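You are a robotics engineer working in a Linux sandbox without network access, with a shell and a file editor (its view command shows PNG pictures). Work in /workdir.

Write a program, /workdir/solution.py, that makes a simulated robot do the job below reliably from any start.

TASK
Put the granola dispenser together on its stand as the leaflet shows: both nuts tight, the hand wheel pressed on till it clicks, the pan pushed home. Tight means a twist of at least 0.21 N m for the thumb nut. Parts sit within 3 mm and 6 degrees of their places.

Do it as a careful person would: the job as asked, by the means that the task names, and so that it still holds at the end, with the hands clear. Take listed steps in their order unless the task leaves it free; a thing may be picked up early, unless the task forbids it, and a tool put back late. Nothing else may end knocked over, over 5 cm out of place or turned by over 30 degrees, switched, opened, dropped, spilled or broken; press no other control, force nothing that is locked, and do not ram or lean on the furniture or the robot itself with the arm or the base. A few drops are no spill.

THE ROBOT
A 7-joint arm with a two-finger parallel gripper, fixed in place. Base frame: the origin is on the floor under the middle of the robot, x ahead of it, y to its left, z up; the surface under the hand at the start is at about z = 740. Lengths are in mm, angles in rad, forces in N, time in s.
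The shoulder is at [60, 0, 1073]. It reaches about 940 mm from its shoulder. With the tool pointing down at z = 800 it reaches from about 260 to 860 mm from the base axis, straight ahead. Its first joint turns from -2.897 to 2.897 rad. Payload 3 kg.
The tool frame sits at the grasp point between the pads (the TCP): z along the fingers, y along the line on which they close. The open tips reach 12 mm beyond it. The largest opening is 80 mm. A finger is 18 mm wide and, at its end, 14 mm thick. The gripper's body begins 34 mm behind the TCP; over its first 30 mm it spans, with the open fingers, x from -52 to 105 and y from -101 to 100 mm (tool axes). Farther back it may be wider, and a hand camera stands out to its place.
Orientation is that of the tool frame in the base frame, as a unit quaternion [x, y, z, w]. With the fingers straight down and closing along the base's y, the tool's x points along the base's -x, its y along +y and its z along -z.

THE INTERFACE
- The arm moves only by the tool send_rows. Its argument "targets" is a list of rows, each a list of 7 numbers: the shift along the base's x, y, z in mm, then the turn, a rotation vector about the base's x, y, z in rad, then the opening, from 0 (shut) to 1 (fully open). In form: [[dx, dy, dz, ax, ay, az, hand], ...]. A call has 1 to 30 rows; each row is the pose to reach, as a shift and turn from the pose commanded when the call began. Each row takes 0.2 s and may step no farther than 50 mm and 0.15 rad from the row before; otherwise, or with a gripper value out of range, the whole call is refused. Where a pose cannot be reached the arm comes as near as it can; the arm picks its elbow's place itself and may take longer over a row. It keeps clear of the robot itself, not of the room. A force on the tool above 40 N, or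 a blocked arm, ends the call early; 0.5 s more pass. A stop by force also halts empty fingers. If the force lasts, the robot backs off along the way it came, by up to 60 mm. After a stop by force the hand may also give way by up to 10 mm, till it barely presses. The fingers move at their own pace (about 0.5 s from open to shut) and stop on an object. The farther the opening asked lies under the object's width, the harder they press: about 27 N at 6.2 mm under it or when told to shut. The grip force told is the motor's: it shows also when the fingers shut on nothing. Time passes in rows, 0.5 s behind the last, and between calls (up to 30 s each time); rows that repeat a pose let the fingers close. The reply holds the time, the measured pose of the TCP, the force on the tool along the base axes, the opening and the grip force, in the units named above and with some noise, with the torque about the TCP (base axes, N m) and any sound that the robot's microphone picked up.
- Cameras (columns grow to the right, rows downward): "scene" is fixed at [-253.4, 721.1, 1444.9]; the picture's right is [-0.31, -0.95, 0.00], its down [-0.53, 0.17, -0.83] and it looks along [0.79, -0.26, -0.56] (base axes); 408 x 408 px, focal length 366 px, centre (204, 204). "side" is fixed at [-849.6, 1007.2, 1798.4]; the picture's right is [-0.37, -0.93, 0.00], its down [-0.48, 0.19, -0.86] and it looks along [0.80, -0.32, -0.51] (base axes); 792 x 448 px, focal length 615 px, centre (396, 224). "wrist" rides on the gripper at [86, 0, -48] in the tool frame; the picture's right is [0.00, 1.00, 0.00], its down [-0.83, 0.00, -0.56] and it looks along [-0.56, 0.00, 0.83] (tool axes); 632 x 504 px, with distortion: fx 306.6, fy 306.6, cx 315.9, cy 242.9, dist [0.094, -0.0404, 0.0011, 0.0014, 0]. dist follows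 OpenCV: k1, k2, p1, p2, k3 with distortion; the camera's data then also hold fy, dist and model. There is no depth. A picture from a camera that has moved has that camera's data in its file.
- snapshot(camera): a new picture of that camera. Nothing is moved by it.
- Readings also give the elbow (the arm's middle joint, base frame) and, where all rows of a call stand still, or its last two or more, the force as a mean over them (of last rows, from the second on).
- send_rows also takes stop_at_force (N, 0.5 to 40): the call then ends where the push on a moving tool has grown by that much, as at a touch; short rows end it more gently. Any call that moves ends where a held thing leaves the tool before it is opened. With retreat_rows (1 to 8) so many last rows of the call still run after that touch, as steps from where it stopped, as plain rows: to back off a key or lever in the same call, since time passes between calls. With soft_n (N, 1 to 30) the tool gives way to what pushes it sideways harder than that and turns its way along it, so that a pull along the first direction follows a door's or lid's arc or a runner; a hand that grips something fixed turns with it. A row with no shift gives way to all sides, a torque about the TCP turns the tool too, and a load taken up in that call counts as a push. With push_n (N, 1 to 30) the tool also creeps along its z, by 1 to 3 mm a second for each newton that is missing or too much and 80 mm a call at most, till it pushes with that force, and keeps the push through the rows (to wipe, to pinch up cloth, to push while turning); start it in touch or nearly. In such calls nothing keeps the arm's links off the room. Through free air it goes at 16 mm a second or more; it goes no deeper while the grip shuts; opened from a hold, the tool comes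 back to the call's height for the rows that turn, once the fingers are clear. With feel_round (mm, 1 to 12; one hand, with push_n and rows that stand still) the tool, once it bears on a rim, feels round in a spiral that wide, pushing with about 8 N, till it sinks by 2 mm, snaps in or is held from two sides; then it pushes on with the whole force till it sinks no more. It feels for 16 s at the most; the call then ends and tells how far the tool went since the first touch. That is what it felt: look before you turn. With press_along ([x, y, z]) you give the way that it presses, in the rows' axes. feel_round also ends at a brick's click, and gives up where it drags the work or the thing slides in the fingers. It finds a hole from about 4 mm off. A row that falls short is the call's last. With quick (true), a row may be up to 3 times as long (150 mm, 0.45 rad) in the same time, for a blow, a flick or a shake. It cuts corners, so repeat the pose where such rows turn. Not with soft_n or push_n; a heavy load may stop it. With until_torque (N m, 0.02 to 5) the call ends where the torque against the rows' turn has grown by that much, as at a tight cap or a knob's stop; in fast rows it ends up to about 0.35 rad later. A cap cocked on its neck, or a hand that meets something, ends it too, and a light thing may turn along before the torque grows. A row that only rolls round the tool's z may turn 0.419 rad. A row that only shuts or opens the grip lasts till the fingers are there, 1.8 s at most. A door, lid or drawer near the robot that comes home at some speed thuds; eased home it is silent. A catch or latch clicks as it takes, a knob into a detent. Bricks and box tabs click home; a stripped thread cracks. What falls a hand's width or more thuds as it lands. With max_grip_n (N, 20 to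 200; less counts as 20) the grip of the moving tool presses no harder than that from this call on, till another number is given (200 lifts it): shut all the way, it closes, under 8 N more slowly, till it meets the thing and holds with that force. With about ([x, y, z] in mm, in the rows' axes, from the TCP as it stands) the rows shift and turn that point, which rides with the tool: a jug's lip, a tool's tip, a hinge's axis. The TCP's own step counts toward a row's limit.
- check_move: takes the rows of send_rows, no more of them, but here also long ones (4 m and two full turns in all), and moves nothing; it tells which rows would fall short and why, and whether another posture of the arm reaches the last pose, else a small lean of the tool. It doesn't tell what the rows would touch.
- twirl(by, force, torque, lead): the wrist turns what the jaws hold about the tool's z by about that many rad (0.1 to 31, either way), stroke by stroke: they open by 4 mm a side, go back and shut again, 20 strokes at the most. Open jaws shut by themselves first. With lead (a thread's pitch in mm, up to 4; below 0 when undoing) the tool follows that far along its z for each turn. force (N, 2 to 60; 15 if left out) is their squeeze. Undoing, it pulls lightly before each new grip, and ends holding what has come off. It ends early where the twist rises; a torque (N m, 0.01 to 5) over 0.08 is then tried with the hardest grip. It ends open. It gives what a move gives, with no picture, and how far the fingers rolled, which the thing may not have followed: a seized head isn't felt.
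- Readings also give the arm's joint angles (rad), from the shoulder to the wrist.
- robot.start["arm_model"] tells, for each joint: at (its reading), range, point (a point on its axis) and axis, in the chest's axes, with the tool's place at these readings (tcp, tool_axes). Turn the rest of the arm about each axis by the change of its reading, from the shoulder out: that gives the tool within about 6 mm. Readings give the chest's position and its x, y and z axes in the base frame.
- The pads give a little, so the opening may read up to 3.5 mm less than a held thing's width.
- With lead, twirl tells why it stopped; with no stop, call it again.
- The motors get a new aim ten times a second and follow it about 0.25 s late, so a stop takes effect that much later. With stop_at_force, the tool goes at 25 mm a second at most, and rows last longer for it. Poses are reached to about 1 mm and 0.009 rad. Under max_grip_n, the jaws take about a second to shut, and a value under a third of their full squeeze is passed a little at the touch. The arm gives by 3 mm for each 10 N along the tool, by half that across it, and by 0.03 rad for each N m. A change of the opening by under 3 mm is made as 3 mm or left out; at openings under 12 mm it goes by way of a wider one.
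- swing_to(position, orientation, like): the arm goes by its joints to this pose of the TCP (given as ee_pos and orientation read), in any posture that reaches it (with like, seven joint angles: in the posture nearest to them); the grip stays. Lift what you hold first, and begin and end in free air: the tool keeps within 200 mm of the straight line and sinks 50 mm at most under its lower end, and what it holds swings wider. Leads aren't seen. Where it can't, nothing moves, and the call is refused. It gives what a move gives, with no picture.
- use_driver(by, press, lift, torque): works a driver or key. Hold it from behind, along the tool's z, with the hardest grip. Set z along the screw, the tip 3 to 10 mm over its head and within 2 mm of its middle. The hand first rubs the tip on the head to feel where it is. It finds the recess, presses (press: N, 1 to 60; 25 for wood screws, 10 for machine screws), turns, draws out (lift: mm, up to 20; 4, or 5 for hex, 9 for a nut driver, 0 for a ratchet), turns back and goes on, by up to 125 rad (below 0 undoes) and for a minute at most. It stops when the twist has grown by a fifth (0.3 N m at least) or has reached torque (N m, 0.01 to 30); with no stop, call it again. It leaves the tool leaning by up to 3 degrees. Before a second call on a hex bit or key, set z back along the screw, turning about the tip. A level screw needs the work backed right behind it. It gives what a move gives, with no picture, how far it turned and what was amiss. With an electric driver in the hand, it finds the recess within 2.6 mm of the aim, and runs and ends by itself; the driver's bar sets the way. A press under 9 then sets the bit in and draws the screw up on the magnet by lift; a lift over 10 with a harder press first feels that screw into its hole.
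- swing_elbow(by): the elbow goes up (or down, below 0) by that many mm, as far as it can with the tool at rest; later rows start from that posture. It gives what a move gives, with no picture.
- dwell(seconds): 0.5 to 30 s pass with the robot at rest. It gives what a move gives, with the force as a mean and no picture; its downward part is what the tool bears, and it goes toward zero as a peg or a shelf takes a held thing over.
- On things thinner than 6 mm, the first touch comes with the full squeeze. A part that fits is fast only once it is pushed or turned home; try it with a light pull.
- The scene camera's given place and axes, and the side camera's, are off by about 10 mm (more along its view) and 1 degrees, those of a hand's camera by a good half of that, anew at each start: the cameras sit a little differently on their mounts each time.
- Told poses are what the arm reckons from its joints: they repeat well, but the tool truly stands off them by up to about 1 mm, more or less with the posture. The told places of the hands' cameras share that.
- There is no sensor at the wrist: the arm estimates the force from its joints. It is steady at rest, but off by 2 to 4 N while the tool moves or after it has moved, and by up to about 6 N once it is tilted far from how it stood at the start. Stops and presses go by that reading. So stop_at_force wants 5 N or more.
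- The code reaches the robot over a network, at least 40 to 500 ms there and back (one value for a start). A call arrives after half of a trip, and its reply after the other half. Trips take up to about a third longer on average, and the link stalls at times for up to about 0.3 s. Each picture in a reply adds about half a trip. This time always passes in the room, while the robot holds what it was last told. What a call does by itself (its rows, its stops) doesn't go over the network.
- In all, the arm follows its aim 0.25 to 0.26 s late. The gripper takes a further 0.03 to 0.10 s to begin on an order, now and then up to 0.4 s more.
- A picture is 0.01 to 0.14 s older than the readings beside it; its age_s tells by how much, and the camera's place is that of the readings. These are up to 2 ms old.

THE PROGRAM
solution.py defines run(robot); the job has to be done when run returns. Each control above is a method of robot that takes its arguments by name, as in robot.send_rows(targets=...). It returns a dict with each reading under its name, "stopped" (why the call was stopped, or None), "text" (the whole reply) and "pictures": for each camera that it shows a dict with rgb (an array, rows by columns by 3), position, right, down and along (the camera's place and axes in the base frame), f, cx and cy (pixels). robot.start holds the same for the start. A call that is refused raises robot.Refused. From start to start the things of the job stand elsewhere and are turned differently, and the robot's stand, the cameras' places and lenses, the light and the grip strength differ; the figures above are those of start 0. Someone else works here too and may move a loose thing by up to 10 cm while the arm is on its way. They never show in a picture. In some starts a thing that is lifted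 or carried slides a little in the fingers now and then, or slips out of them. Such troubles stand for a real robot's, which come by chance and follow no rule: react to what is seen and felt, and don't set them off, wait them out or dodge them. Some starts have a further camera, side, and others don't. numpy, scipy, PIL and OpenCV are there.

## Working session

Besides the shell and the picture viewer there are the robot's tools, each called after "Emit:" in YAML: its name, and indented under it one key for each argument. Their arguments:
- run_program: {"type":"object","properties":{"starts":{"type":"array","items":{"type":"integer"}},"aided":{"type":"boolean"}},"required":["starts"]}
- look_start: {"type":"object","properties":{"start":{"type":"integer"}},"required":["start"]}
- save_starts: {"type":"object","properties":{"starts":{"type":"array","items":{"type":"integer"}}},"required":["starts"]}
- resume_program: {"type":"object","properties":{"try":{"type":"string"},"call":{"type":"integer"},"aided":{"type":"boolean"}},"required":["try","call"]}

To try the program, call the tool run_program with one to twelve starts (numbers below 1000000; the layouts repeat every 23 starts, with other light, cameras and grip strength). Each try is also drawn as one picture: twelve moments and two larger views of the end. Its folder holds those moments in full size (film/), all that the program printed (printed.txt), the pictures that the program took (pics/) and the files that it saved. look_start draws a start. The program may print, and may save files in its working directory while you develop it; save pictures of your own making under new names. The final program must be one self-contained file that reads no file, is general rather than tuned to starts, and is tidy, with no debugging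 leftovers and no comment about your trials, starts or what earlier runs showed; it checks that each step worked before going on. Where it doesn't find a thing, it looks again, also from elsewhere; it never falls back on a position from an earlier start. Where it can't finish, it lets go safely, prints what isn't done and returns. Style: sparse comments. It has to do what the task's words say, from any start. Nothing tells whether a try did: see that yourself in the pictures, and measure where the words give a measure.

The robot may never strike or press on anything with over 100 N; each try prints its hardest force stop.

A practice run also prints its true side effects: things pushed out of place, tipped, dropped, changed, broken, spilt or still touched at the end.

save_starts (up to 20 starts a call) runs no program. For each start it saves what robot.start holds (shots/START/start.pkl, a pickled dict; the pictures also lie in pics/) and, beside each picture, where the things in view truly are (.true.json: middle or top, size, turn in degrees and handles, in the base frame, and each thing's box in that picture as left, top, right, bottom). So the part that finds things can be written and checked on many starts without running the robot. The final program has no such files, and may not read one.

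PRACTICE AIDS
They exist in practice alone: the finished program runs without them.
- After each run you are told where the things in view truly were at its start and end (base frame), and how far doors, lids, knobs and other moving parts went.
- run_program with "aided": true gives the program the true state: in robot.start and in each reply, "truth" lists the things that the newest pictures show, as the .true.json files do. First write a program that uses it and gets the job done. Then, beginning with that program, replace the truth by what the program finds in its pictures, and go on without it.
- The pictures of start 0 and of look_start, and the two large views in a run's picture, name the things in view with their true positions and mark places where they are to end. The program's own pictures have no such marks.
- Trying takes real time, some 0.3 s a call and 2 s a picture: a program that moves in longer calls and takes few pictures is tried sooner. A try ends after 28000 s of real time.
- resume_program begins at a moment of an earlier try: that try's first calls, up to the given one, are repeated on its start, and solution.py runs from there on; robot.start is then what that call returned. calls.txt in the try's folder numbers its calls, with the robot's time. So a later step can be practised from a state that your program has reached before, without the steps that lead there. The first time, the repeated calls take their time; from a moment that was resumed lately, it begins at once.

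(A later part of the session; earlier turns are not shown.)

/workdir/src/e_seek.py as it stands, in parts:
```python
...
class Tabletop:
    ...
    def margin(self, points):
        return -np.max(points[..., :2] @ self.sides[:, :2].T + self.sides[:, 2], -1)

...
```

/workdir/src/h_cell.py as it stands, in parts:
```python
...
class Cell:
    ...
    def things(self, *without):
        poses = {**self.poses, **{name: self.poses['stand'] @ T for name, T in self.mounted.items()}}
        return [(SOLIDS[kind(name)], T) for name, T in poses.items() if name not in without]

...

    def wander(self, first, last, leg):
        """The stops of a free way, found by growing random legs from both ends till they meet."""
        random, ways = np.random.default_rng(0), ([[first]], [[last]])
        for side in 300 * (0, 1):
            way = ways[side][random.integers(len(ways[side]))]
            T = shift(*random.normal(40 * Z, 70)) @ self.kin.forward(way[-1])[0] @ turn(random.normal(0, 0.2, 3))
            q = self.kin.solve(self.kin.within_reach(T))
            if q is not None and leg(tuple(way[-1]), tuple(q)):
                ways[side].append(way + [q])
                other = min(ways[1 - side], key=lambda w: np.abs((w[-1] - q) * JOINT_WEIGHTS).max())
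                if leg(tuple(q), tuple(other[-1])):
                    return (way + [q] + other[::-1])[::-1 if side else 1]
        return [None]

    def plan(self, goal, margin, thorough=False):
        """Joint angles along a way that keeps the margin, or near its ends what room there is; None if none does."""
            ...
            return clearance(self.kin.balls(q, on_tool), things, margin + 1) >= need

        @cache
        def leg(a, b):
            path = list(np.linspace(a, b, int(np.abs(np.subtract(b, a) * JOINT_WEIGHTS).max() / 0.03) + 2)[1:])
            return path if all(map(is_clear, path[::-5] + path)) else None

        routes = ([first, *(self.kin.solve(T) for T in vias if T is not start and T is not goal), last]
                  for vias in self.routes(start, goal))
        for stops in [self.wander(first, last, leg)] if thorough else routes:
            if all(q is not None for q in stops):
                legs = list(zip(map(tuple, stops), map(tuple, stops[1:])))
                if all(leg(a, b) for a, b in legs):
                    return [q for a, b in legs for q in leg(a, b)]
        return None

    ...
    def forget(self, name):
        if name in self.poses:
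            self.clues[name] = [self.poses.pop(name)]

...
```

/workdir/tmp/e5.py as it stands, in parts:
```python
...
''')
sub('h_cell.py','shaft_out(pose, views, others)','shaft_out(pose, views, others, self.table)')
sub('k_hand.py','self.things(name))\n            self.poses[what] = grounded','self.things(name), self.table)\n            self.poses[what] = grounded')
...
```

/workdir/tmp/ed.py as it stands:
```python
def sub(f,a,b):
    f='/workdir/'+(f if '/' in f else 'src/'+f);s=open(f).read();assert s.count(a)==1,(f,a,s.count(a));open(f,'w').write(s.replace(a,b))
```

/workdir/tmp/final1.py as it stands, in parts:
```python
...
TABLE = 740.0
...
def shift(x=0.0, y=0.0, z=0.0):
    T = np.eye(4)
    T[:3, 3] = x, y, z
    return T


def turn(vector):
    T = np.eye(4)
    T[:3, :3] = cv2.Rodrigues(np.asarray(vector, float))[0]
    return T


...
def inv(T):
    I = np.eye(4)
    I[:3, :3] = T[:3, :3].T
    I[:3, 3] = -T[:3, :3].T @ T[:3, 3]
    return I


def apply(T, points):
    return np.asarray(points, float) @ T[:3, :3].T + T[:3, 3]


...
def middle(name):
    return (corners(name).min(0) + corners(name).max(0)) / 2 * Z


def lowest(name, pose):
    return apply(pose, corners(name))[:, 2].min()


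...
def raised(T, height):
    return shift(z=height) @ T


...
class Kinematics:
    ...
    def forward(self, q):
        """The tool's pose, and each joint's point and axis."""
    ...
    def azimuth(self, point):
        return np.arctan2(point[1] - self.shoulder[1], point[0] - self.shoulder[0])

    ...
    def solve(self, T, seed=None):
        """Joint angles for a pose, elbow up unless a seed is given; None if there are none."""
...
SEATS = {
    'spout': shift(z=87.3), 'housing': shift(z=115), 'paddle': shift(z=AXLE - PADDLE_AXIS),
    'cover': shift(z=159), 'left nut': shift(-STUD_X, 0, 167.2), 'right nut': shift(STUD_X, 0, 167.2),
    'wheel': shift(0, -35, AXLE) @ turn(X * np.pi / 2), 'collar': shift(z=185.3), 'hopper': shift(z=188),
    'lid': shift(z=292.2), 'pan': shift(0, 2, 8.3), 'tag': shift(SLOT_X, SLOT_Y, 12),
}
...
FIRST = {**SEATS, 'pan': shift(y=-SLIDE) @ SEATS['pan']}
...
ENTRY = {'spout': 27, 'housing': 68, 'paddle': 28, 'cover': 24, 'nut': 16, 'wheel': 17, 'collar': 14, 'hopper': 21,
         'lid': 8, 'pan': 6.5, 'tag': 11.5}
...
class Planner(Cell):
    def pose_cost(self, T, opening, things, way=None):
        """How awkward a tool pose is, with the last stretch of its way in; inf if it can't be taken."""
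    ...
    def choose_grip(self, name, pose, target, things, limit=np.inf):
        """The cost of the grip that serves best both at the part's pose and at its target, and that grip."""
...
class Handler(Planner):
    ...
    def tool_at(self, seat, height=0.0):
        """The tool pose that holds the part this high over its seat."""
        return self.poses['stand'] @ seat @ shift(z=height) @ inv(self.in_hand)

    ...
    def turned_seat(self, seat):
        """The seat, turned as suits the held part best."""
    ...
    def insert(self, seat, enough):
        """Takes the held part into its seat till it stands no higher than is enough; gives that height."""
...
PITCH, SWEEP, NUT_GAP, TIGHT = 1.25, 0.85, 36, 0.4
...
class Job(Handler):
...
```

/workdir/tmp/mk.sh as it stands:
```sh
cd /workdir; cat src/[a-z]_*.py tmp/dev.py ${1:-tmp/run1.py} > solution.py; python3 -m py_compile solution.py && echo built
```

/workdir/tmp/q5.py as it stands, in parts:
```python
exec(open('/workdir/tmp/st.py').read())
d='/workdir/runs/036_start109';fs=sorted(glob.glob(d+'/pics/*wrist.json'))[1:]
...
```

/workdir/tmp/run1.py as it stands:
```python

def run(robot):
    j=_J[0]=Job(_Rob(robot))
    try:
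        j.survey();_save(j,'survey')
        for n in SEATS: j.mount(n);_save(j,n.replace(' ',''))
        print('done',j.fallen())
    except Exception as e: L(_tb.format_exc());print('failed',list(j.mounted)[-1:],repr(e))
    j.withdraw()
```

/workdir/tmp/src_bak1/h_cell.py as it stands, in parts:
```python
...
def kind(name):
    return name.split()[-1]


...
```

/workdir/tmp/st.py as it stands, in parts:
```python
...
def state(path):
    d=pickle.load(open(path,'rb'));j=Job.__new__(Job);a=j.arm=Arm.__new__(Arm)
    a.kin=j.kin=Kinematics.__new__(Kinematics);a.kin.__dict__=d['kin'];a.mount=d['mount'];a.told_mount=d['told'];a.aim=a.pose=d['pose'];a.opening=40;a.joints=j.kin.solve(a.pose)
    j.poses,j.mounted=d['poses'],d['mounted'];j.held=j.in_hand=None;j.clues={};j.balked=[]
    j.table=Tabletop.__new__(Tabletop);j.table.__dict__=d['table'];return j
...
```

View /workdir/tmp/a.png

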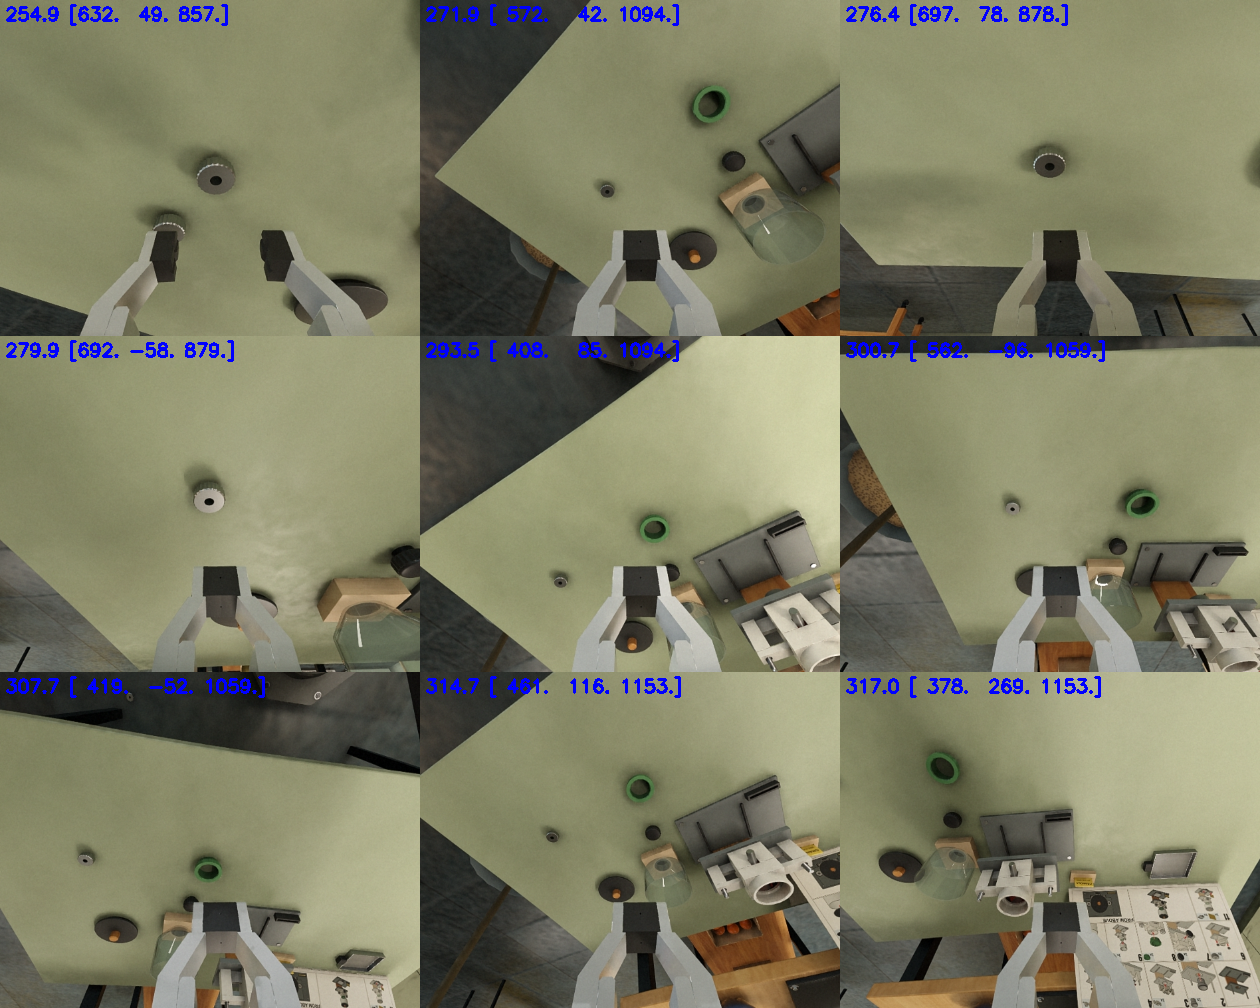

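```bash
cd /workdir; cp -r src tmp/src_bak5; python3 - <<'EOF'
import sys; sys.path.insert(0,'tmp')
from ed import sub
sub('h_cell.py','''    def wander(self, first, last, leg):''','''    def carries(self, start, goal):
        """The routes for a held part, short and low ones first."""
        def loft(vias):
            points = np.array([T[:3, 3] for T in (start, *vias, goal)]) - Z * TABLE
            return np.linalg.norm(np.diff(points, axis=0), axis=1) @ (points[1:, 2] + points[:-1, 2])

        routes = list(self.routes(start, goal))
        for height, distance, swerve in product((0, 25, 60), (90, 140, 200), (0, 0.7, -0.7)):
            near = shift(*turn(Z * (self.kin.azimuth(goal[:3, 3]) + swerve))[:3, 0] * -distance) @ goal
            foot = raised(near, start[2, 3] + height - goal[2, 3])
            routes += [[raised(start, height), foot, *last] for last in ([], [near])]
        return sorted(routes, key=loft)

    def wander(self, first, last, leg):''')
sub('h_cell.py','''                  for vias in self.routes(start, goal))''','''                  for vias in (self.carries if self.held else self.routes)(start, goal))''')
EOF
cat > tmp/q6.py <<'EOF'
exec(open('/workdir/tmp/st.py').read())
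d=sys.argv[1];prev='survey';new=Job.carries;ims=[]
for n in SEATS:
    j=state(f'{d}/state_{prev}.pkl');prev=n.replace(' ','')
    target=j.poses['stand']@FIRST[n]
    c,g,P=j.choose_grip(n,j.poses[n],target,j.things(n))
    if g is None: print(n,'no grip');continue
    j.held,j.in_hand,j.grip=n,inv(g.pose),g;j.forget(n);j.arm.opening=g.width
    a=j.arm;a.aim=a.pose=raised(P@g.pose,14+max(45,ENTRY[kind(n)]));a.joints=j.kin.solve(a.aim)
    seat=j.turned_seat(FIRST[n]) if kind(n)!='nut' else SEATS[n]@turn(Z*(SWEEP+np.pi/2*0))
    if kind(n)=='nut':
        seat=min((SEATS[n]@turn(Z*x) for x in (0,np.pi)),key=lambda T:max(j.pose_cost(j.poses['stand']@T@turn(Z*x)@g.pose,NUT_GAP,j.things(n)) for x in (-SWEEP,0,SWEEP)))@turn(Z*SWEEP)
    goal=j.tool_at(seat,ENTRY[kind(n)]+33);out=[]
    im=np.full((260,320,3),255,np.uint8)
    for f,col in ((Job.routes,(0,0,255)),(new,(255,0,0))):
        Job.carries=f;t=time.time()
        for m in (30,14,6):
            p=j.plan(goal,m)
            if p: break
        if not p: out.append('none');continue
        T=[j.kin.forward(q)[0]@j.in_hand for q in p];X3=np.array([apply(t_,middle(n)) for t_ in T]);z=np.array([lowest(n,t_) for t_ in T])-TABLE
        s=np.linalg.norm(np.diff(X3,axis=0),axis=1)
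        out.append(f'm{m} len{s.sum():.0f} high{s[z[1:]>110].sum():.0f} edge{j.table.margin(X3).min():.0f} {time.time()-t:.1f}s')
    print(f'{n:10s}',' | '.join(out))
EOF
python3 tmp/q6.py runs/030_start80 & python3 tmp/q6.py runs/030_start82 > /tmp/o2; wait; cat /tmp/o2
```

```text
spout      m30 len411 high372 edge212 0.2s | m30 len313 high285 edge273 1.1s
housing    m30 len518 high518 edge221 0.1s | m30 len555 high322 edge224 0.4s
paddle     m30 len585 high529 edge212 0.2s | m30 len387 high368 edge376 0.4s
cover      m30 len502 high480 edge229 0.1s | m30 len504 high342 edge249 0.4s
left nut   m30 len785 high734 edge124 0.2s | m30 len611 high589 edge259 0.4s
right nut  m30 len479 high457 edge206 0.1s | m30 len417 high353 edge224 0.2s
wheel      m30 len449 high390 edge151 0.2s | m30 len318 high288 edge238 0.2s
collar     m30 len534 high492 edge183 0.2s | m30 len454 high330 edge242 0.3s
hopper     m30 len334 high334 edge362 0.1s | m30 len334 high334 edge362 0.2s
lid        m30 len568 high543 edge272 0.1s | m30 len683 high508 edge279 0.4s
pan no grip
tag        m30 len516 high342 edge219 0.2s | m30 len309 high0 edge283 0.2s
spout      m30 len426 high392 edge217 0.2s | m30 len391 high353 edge237 1.5s
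housing    m30 len440 high440 edge244 0.1s | m30 len452 high322 edge244 0.6s
paddle     m30 len482 high482 edge368 0.3s | m30 len482 high482 edge368 0.3s
cover      m30 len508 high489 edge237 0.1s | m30 len584 high313 edge238 0.4s
left nut   m30 len750 high705 edge119 0.2s | m30 len545 high473 edge304 0.4s
right nut  m30 len447 high430 edge216 0.1s | m30 len390 high315 edge230 0.5s
wheel      m30 len333 high314 edge210 0.1s | m30 len331 high131 edge213 0.2s
collar     m30 len315 high283 edge273 0.1s | m30 len315 high283 edge273 0.4s
hopper     m30 len332 high309 edge349 0.1s | m30 len332 high309 edge349 0.1s
lid        m30 len602 high577 edge251 0.1s | m30 len587 high550 edge268 0.4s
pan        m14 len888 high605 edge218 3.4s | m14 len888 high605 edge218 4.4s
tag        m30 len545 high380 edge225 0.2s | m30 len353 high0 edge266 0.2s
```

Emit:
save_starts:
  starts: [108,200,201,202,203,204,205,206,207,208,209,210,211,212,213,214,215,216,217,218]

```text
shots/108: start.pkl, pics/000_scene.true.json, pics/000_wrist.true.json, pics/000_side.true.json
shots/200: start.pkl, pics/000_scene.true.json, pics/000_wrist.true.json, pics/000_side.true.json
shots/201: start.pkl, pics/000_scene.true.json, pics/000_wrist.true.json, pics/000_side.true.json
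shots/202: start.pkl, pics/000_scene.true.json, pics/000_wrist.true.json, pics/000_side.true.json
shots/203: start.pkl, pics/000_scene.true.json, pics/000_wrist.true.json, pics/000_side.true.json
shots/204: start.pkl, pics/000_scene.true.json, pics/000_wrist.true.json, pics/000_side.true.json
shots/205: start.pkl, pics/000_scene.true.json, pics/000_wrist.true.json, pics/000_side.true.json
shots/206: start.pkl, pics/000_scene.true.json, pics/000_wrist.true.json, pics/000_side.true.json
shots/207: start.pkl, pics/000_scene.true.json, pics/000_wrist.true.json, pics/000_side.true.json
shots/208: start.pkl, pics/000_scene.true.json, pics/000_wrist.true.json, pics/000_side.true.json
shots/209: start.pkl, pics/000_scene.true.json, pics/000_wrist.true.json, pics/000_side.true.json
shots/210: start.pkl, pics/000_scene.true.json, pics/000_wrist.true.json, pics/000_side.true.json
shots/211: start.pkl, pics/000_scene.true.json, pics/000_wrist.true.json, pics/000_side.true.json
shots/212: start.pkl, pics/000_scene.true.json, pics/000_wrist.true.json, pics/000_side.true.json
shots/213: start.pkl, pics/000_scene.true.json, pics/000_wrist.true.json, pics/000_side.true.json
shots/214: start.pkl, pics/000_scene.true.json, pics/000_wrist.true.json, pics/000_side.true.json
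shots/215: start.pkl, pics/000_scene.true.json, pics/000_wrist.true.json, pics/000_side.true.json
shots/216: start.pkl, pics/000_scene.true.json, pics/000_wrist.true.json, pics/000_side.true.json
shots/217: start.pkl, pics/000_scene.true.json, pics/000_wrist.true.json, pics/000_side.true.json
shots/218: start.pkl, pics/000_scene.true.json, pics/000_wrist.true.json, pics/000_side.true.json
```

Emit:
save_starts:
  starts: [219,220,221,222,223,224,225,226,227,228,229,230,231,232,233,234,235,236,237,238]

```text
shots/219: start.pkl, pics/000_scene.true.json, pics/000_wrist.true.json, pics/000_side.true.json
shots/220: start.pkl, pics/000_scene.true.json, pics/000_wrist.true.json, pics/000_side.true.json
shots/221: start.pkl, pics/000_scene.true.json, pics/000_wrist.true.json, pics/000_side.true.json
shots/222: start.pkl, pics/000_scene.true.json, pics/000_wrist.true.json, pics/000_side.true.json
shots/223: start.pkl, pics/000_scene.true.json, pics/000_wrist.true.json, pics/000_side.true.json
shots/224: start.pkl, pics/000_scene.true.json, pics/000_wrist.true.json, pics/000_side.true.json
shots/225: start.pkl, pics/000_scene.true.json, pics/000_wrist.true.json, pics/000_side.true.json
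shots/226: start.pkl, pics/000_scene.true.json, pics/000_wrist.true.json, pics/000_side.true.json
shots/227: start.pkl, pics/000_scene.true.json, pics/000_wrist.true.json, pics/000_side.true.json
shots/228: start.pkl, pics/000_scene.true.json, pics/000_wrist.true.json, pics/000_side.true.json
shots/229: start.pkl, pics/000_scene.true.json, pics/000_wrist.true.json, pics/000_side.true.json
shots/230: start.pkl, pics/000_scene.true.json, pics/000_wrist.true.json, pics/000_side.true.json
shots/231: start.pkl, pics/000_scene.true.json, pics/000_wrist.true.json, pics/000_side.true.json
shots/232: start.pkl, pics/000_scene.true.json, pics/000_wrist.true.json, pics/000_side.true.json
shots/233: start.pkl, pics/000_scene.true.json, pics/000_wrist.true.json, pics/000_side.true.json
shots/234: start.pkl, pics/000_scene.true.json, pics/000_wrist.true.json, pics/000_side.true.json
shots/235: start.pkl, pics/000_scene.true.json, pics/000_wrist.true.json, pics/000_side.true.json
shots/236: start.pkl, pics/000_scene.true.json, pics/000_wrist.true.json, pics/000_side.true.json
shots/237: start.pkl, pics/000_scene.true.json, pics/000_wrist.true.json, pics/000_side.true.json
shots/238: start.pkl, pics/000_scene.true.json, pics/000_wrist.true.json, pics/000_side.true.json
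```

Emit:
save_starts:
  starts: [239,240,241,242,243,244,245,246,247,248,249,250,251,252,253,254,255,256,257,258]

```text
shots/239: start.pkl, pics/000_scene.true.json, pics/000_wrist.true.json, pics/000_side.true.json
shots/240: start.pkl, pics/000_scene.true.json, pics/000_wrist.true.json, pics/000_side.true.json
shots/241: start.pkl, pics/000_scene.true.json, pics/000_wrist.true.json, pics/000_side.true.json
shots/242: start.pkl, pics/000_scene.true.json, pics/000_wrist.true.json, pics/000_side.true.json
shots/243: start.pkl, pics/000_scene.true.json, pics/000_wrist.true.json, pics/000_side.true.json
shots/244: start.pkl, pics/000_scene.true.json, pics/000_wrist.true.json, pics/000_side.true.json
shots/245: start.pkl, pics/000_scene.true.json, pics/000_wrist.true.json, pics/000_side.true.json
shots/246: start.pkl, pics/000_scene.true.json, pics/000_wrist.true.json, pics/000_side.true.json
shots/247: start.pkl, pics/000_scene.true.json, pics/000_wrist.true.json, pics/000_side.true.json
shots/248: start.pkl, pics/000_scene.true.json, pics/000_wrist.true.json, pics/000_side.true.json
shots/249: start.pkl, pics/000_scene.true.json, pics/000_wrist.true.json, pics/000_side.true.json
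shots/250: start.pkl, pics/000_scene.true.json, pics/000_wrist.true.json, pics/000_side.true.json
shots/251: start.pkl, pics/000_scene.true.json, pics/000_wrist.true.json, pics/000_side.true.json
shots/252: start.pkl, pics/000_scene.true.json, pics/000_wrist.true.json, pics/000_side.true.json
shots/253: start.pkl, pics/000_scene.true.json, pics/000_wrist.true.json, pics/000_side.true.json
shots/254: start.pkl, pics/000_scene.true.json, pics/000_wrist.true.json, pics/000_side.true.json
shots/255: start.pkl, pics/000_scene.true.json, pics/000_wrist.true.json, pics/000_side.true.json
shots/256: start.pkl, pics/000_scene.true.json, pics/000_wrist.true.json, pics/000_side.true.json
shots/257: start.pkl, pics/000_scene.true.json, pics/000_wrist.true.json, pics/000_side.true.json
shots/258: start.pkl, pics/000_scene.true.json, pics/000_wrist.true.json, pics/000_side.true.json
```

Emit:
save_starts:
  starts: [259,260,261,262,263,264,265,266,267,268,269,270,271,272,273,274,275,276,277,278]

```text
shots/259: start.pkl, pics/000_scene.true.json, pics/000_wrist.true.json, pics/000_side.true.json
shots/260: start.pkl, pics/000_scene.true.json, pics/000_wrist.true.json, pics/000_side.true.json
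shots/261: start.pkl, pics/000_scene.true.json, pics/000_wrist.true.json, pics/000_side.true.json
shots/262: start.pkl, pics/000_scene.true.json, pics/000_wrist.true.json, pics/000_side.true.json
shots/263: start.pkl, pics/000_scene.true.json, pics/000_wrist.true.json, pics/000_side.true.json
shots/264: start.pkl, pics/000_scene.true.json, pics/000_wrist.true.json, pics/000_side.true.json
shots/265: start.pkl, pics/000_scene.true.json, pics/000_wrist.true.json, pics/000_side.true.json
shots/266: start.pkl, pics/000_scene.true.json, pics/000_wrist.true.json, pics/000_side.true.json
shots/267: start.pkl, pics/000_scene.true.json, pics/000_wrist.true.json, pics/000_side.true.json
shots/268: start.pkl, pics/000_scene.true.json, pics/000_wrist.true.json, pics/000_side.true.json
shots/269: start.pkl, pics/000_scene.true.json, pics/000_wrist.true.json, pics/000_side.true.json
shots/270: start.pkl, pics/000_scene.true.json, pics/000_wrist.true.json, pics/000_side.true.json
shots/271: start.pkl, pics/000_scene.true.json, pics/000_wrist.true.json, pics/000_side.true.json
shots/272: start.pkl, pics/000_scene.true.json, pics/000_wrist.true.json, pics/000_side.true.json
shots/273: start.pkl, pics/000_scene.true.json, pics/000_wrist.true.json, pics/000_side.true.json
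shots/274: start.pkl, pics/000_scene.true.json, pics/000_wrist.true.json, pics/000_side.true.json
shots/275: start.pkl, pics/000_scene.true.json, pics/000_wrist.true.json, pics/000_side.true.json
shots/276: start.pkl, pics/000_scene.true.json, pics/000_wrist.true.json, pics/000_side.true.json
shots/277: start.pkl, pics/000_scene.true.json, pics/000_wrist.true.json, pics/000_side.true.json
shots/278: start.pkl, pics/000_scene.true.json, pics/000_wrist.true.json, pics/000_side.true.json
```

```bash
cd /workdir; cat > tmp/q7.py <<'EOF'
import cv2,numpy as np,glob,sys
ims=[]
for s in [108]+list(range(int(sys.argv[1]),int(sys.argv[2]))):
    a=cv2.resize(cv2.imread(f'shots/{s}/pics/000_wrist.png'),(100,80),interpolation=cv2.INTER_AREA)
    b=cv2.resize(cv2.imread(f'shots/{s}/pics/000_scene.png'),(80,80),interpolation=cv2.INTER_AREA)
    im=np.hstack([a,b]);cv2.putText(im,str(s),(2,12),0,.45,(0,0,255),1);ims.append(im)
while len(ims)%8: ims.append(ims[0]*0)
cv2.imwrite('tmp/a.png',np.vstack([np.hstack(ims[i:i+8]) for i in range(0,len(ims),8)]))
EOF
python3 tmp/q7.py 200 279
```

```text
(no output)
```

View /workdir/tmp/a.png

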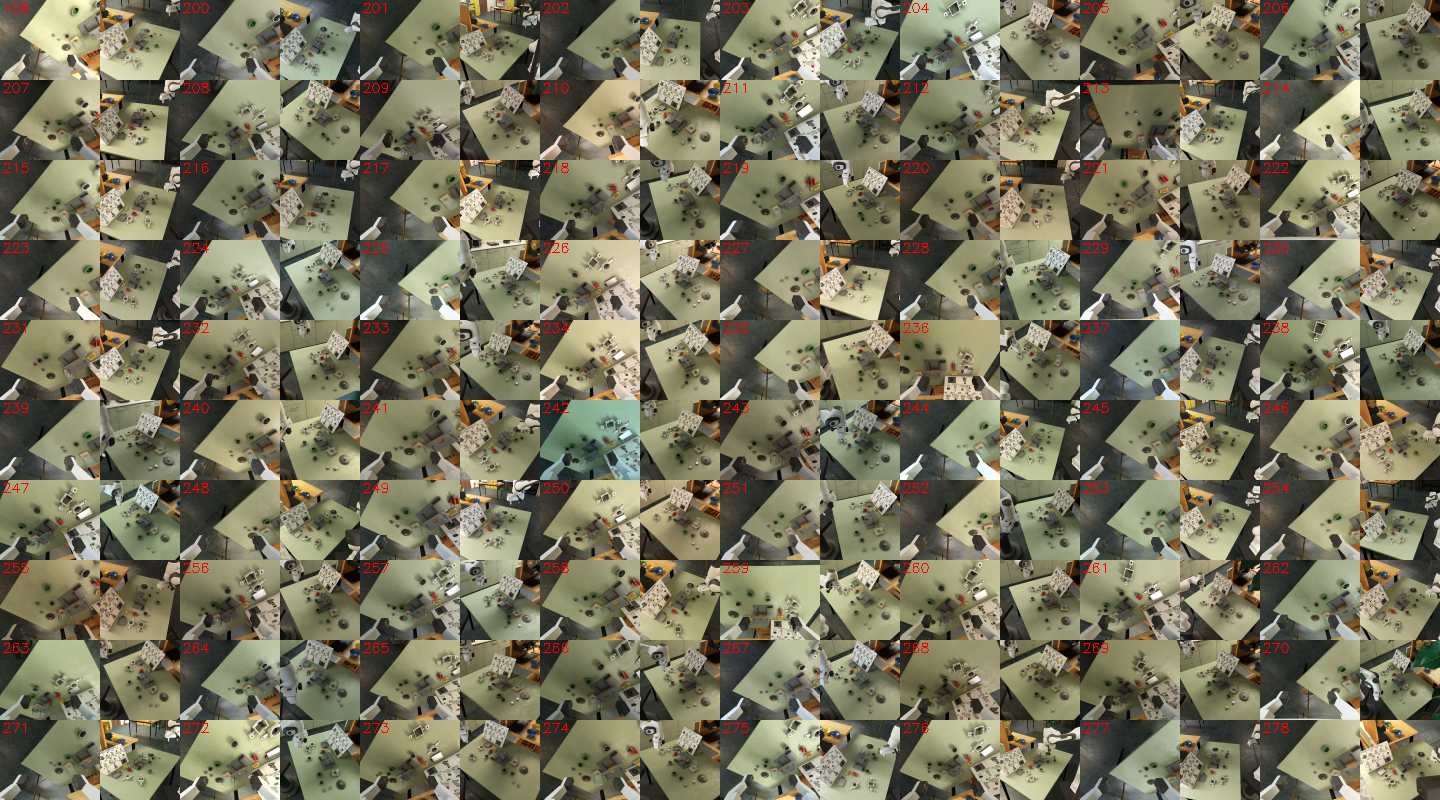

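```bash
cd /workdir; cat > tmp/q8.py <<'EOF'
import cv2,numpy as np
R=[]
for s in [108]+list(range(200,279))+[0,1,2,3]:
    a=cv2.imread(f'shots/{s}/pics/000_wrist.png').astype(np.float32);g=a[...,1]
    noise=np.median(np.abs(g-cv2.GaussianBlur(g,(0,0),1.5)))
    def gr(sg):
        b=cv2.GaussianBlur(g,(0,0),sg)[330:];return np.percentile(np.hypot(cv2.Sobel(b,5,1,0),cv2.Sobel(b,5,0,1)),99.5)
    f=np.median(a[470:500,20:80].reshape(-1,3),0)
    R.append((s,noise,gr(.6)/gr(3),np.log(f[2]/f[1]),np.log(f[0]/f[1]),np.percentile(g[:330],90)))
R=np.array(R)
for k,n in enumerate(('noise','sharp','red','blue','bright'),1):
    o=np.argsort(R[:,k]);print(n,'med %.2f'%np.median(R[:,k]),[(int(R[i,0]),round(float(R[i,k]),2)) for i in (*o[:4],*o[-4:])])
EOF
python3 tmp/q8.py; bash tmp/mk.sh
```

```text
noise med 1.05 [(0, 0.58), (215, 0.58), (202, 0.58), (277, 0.62), (229, 1.73), (242, 1.74), (224, 1.83), (258, 1.85)]
sharp med 2.69 [(263, 2.13), (245, 2.15), (235, 2.15), (241, 2.16), (220, 3.17), (209, 3.17), (205, 3.17), (232, 3.32)]
red med 0.03 [(242, -0.22), (218, -0.13), (266, -0.12), (275, -0.07), (243, 0.09), (234, 0.1), (255, 0.12), (210, 0.13)]
blue med -0.14 [(210, -0.24), (220, -0.24), (270, -0.24), (258, -0.23), (277, 0.01), (213, 0.01), (242, 0.02), (267, 0.03)]
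bright med 177.00 [(213, 124.0), (271, 145.0), (202, 146.0), (241, 148.0), (275, 220.0), (272, 221.0), (214, 228.0), (108, 238.0)]
built
```

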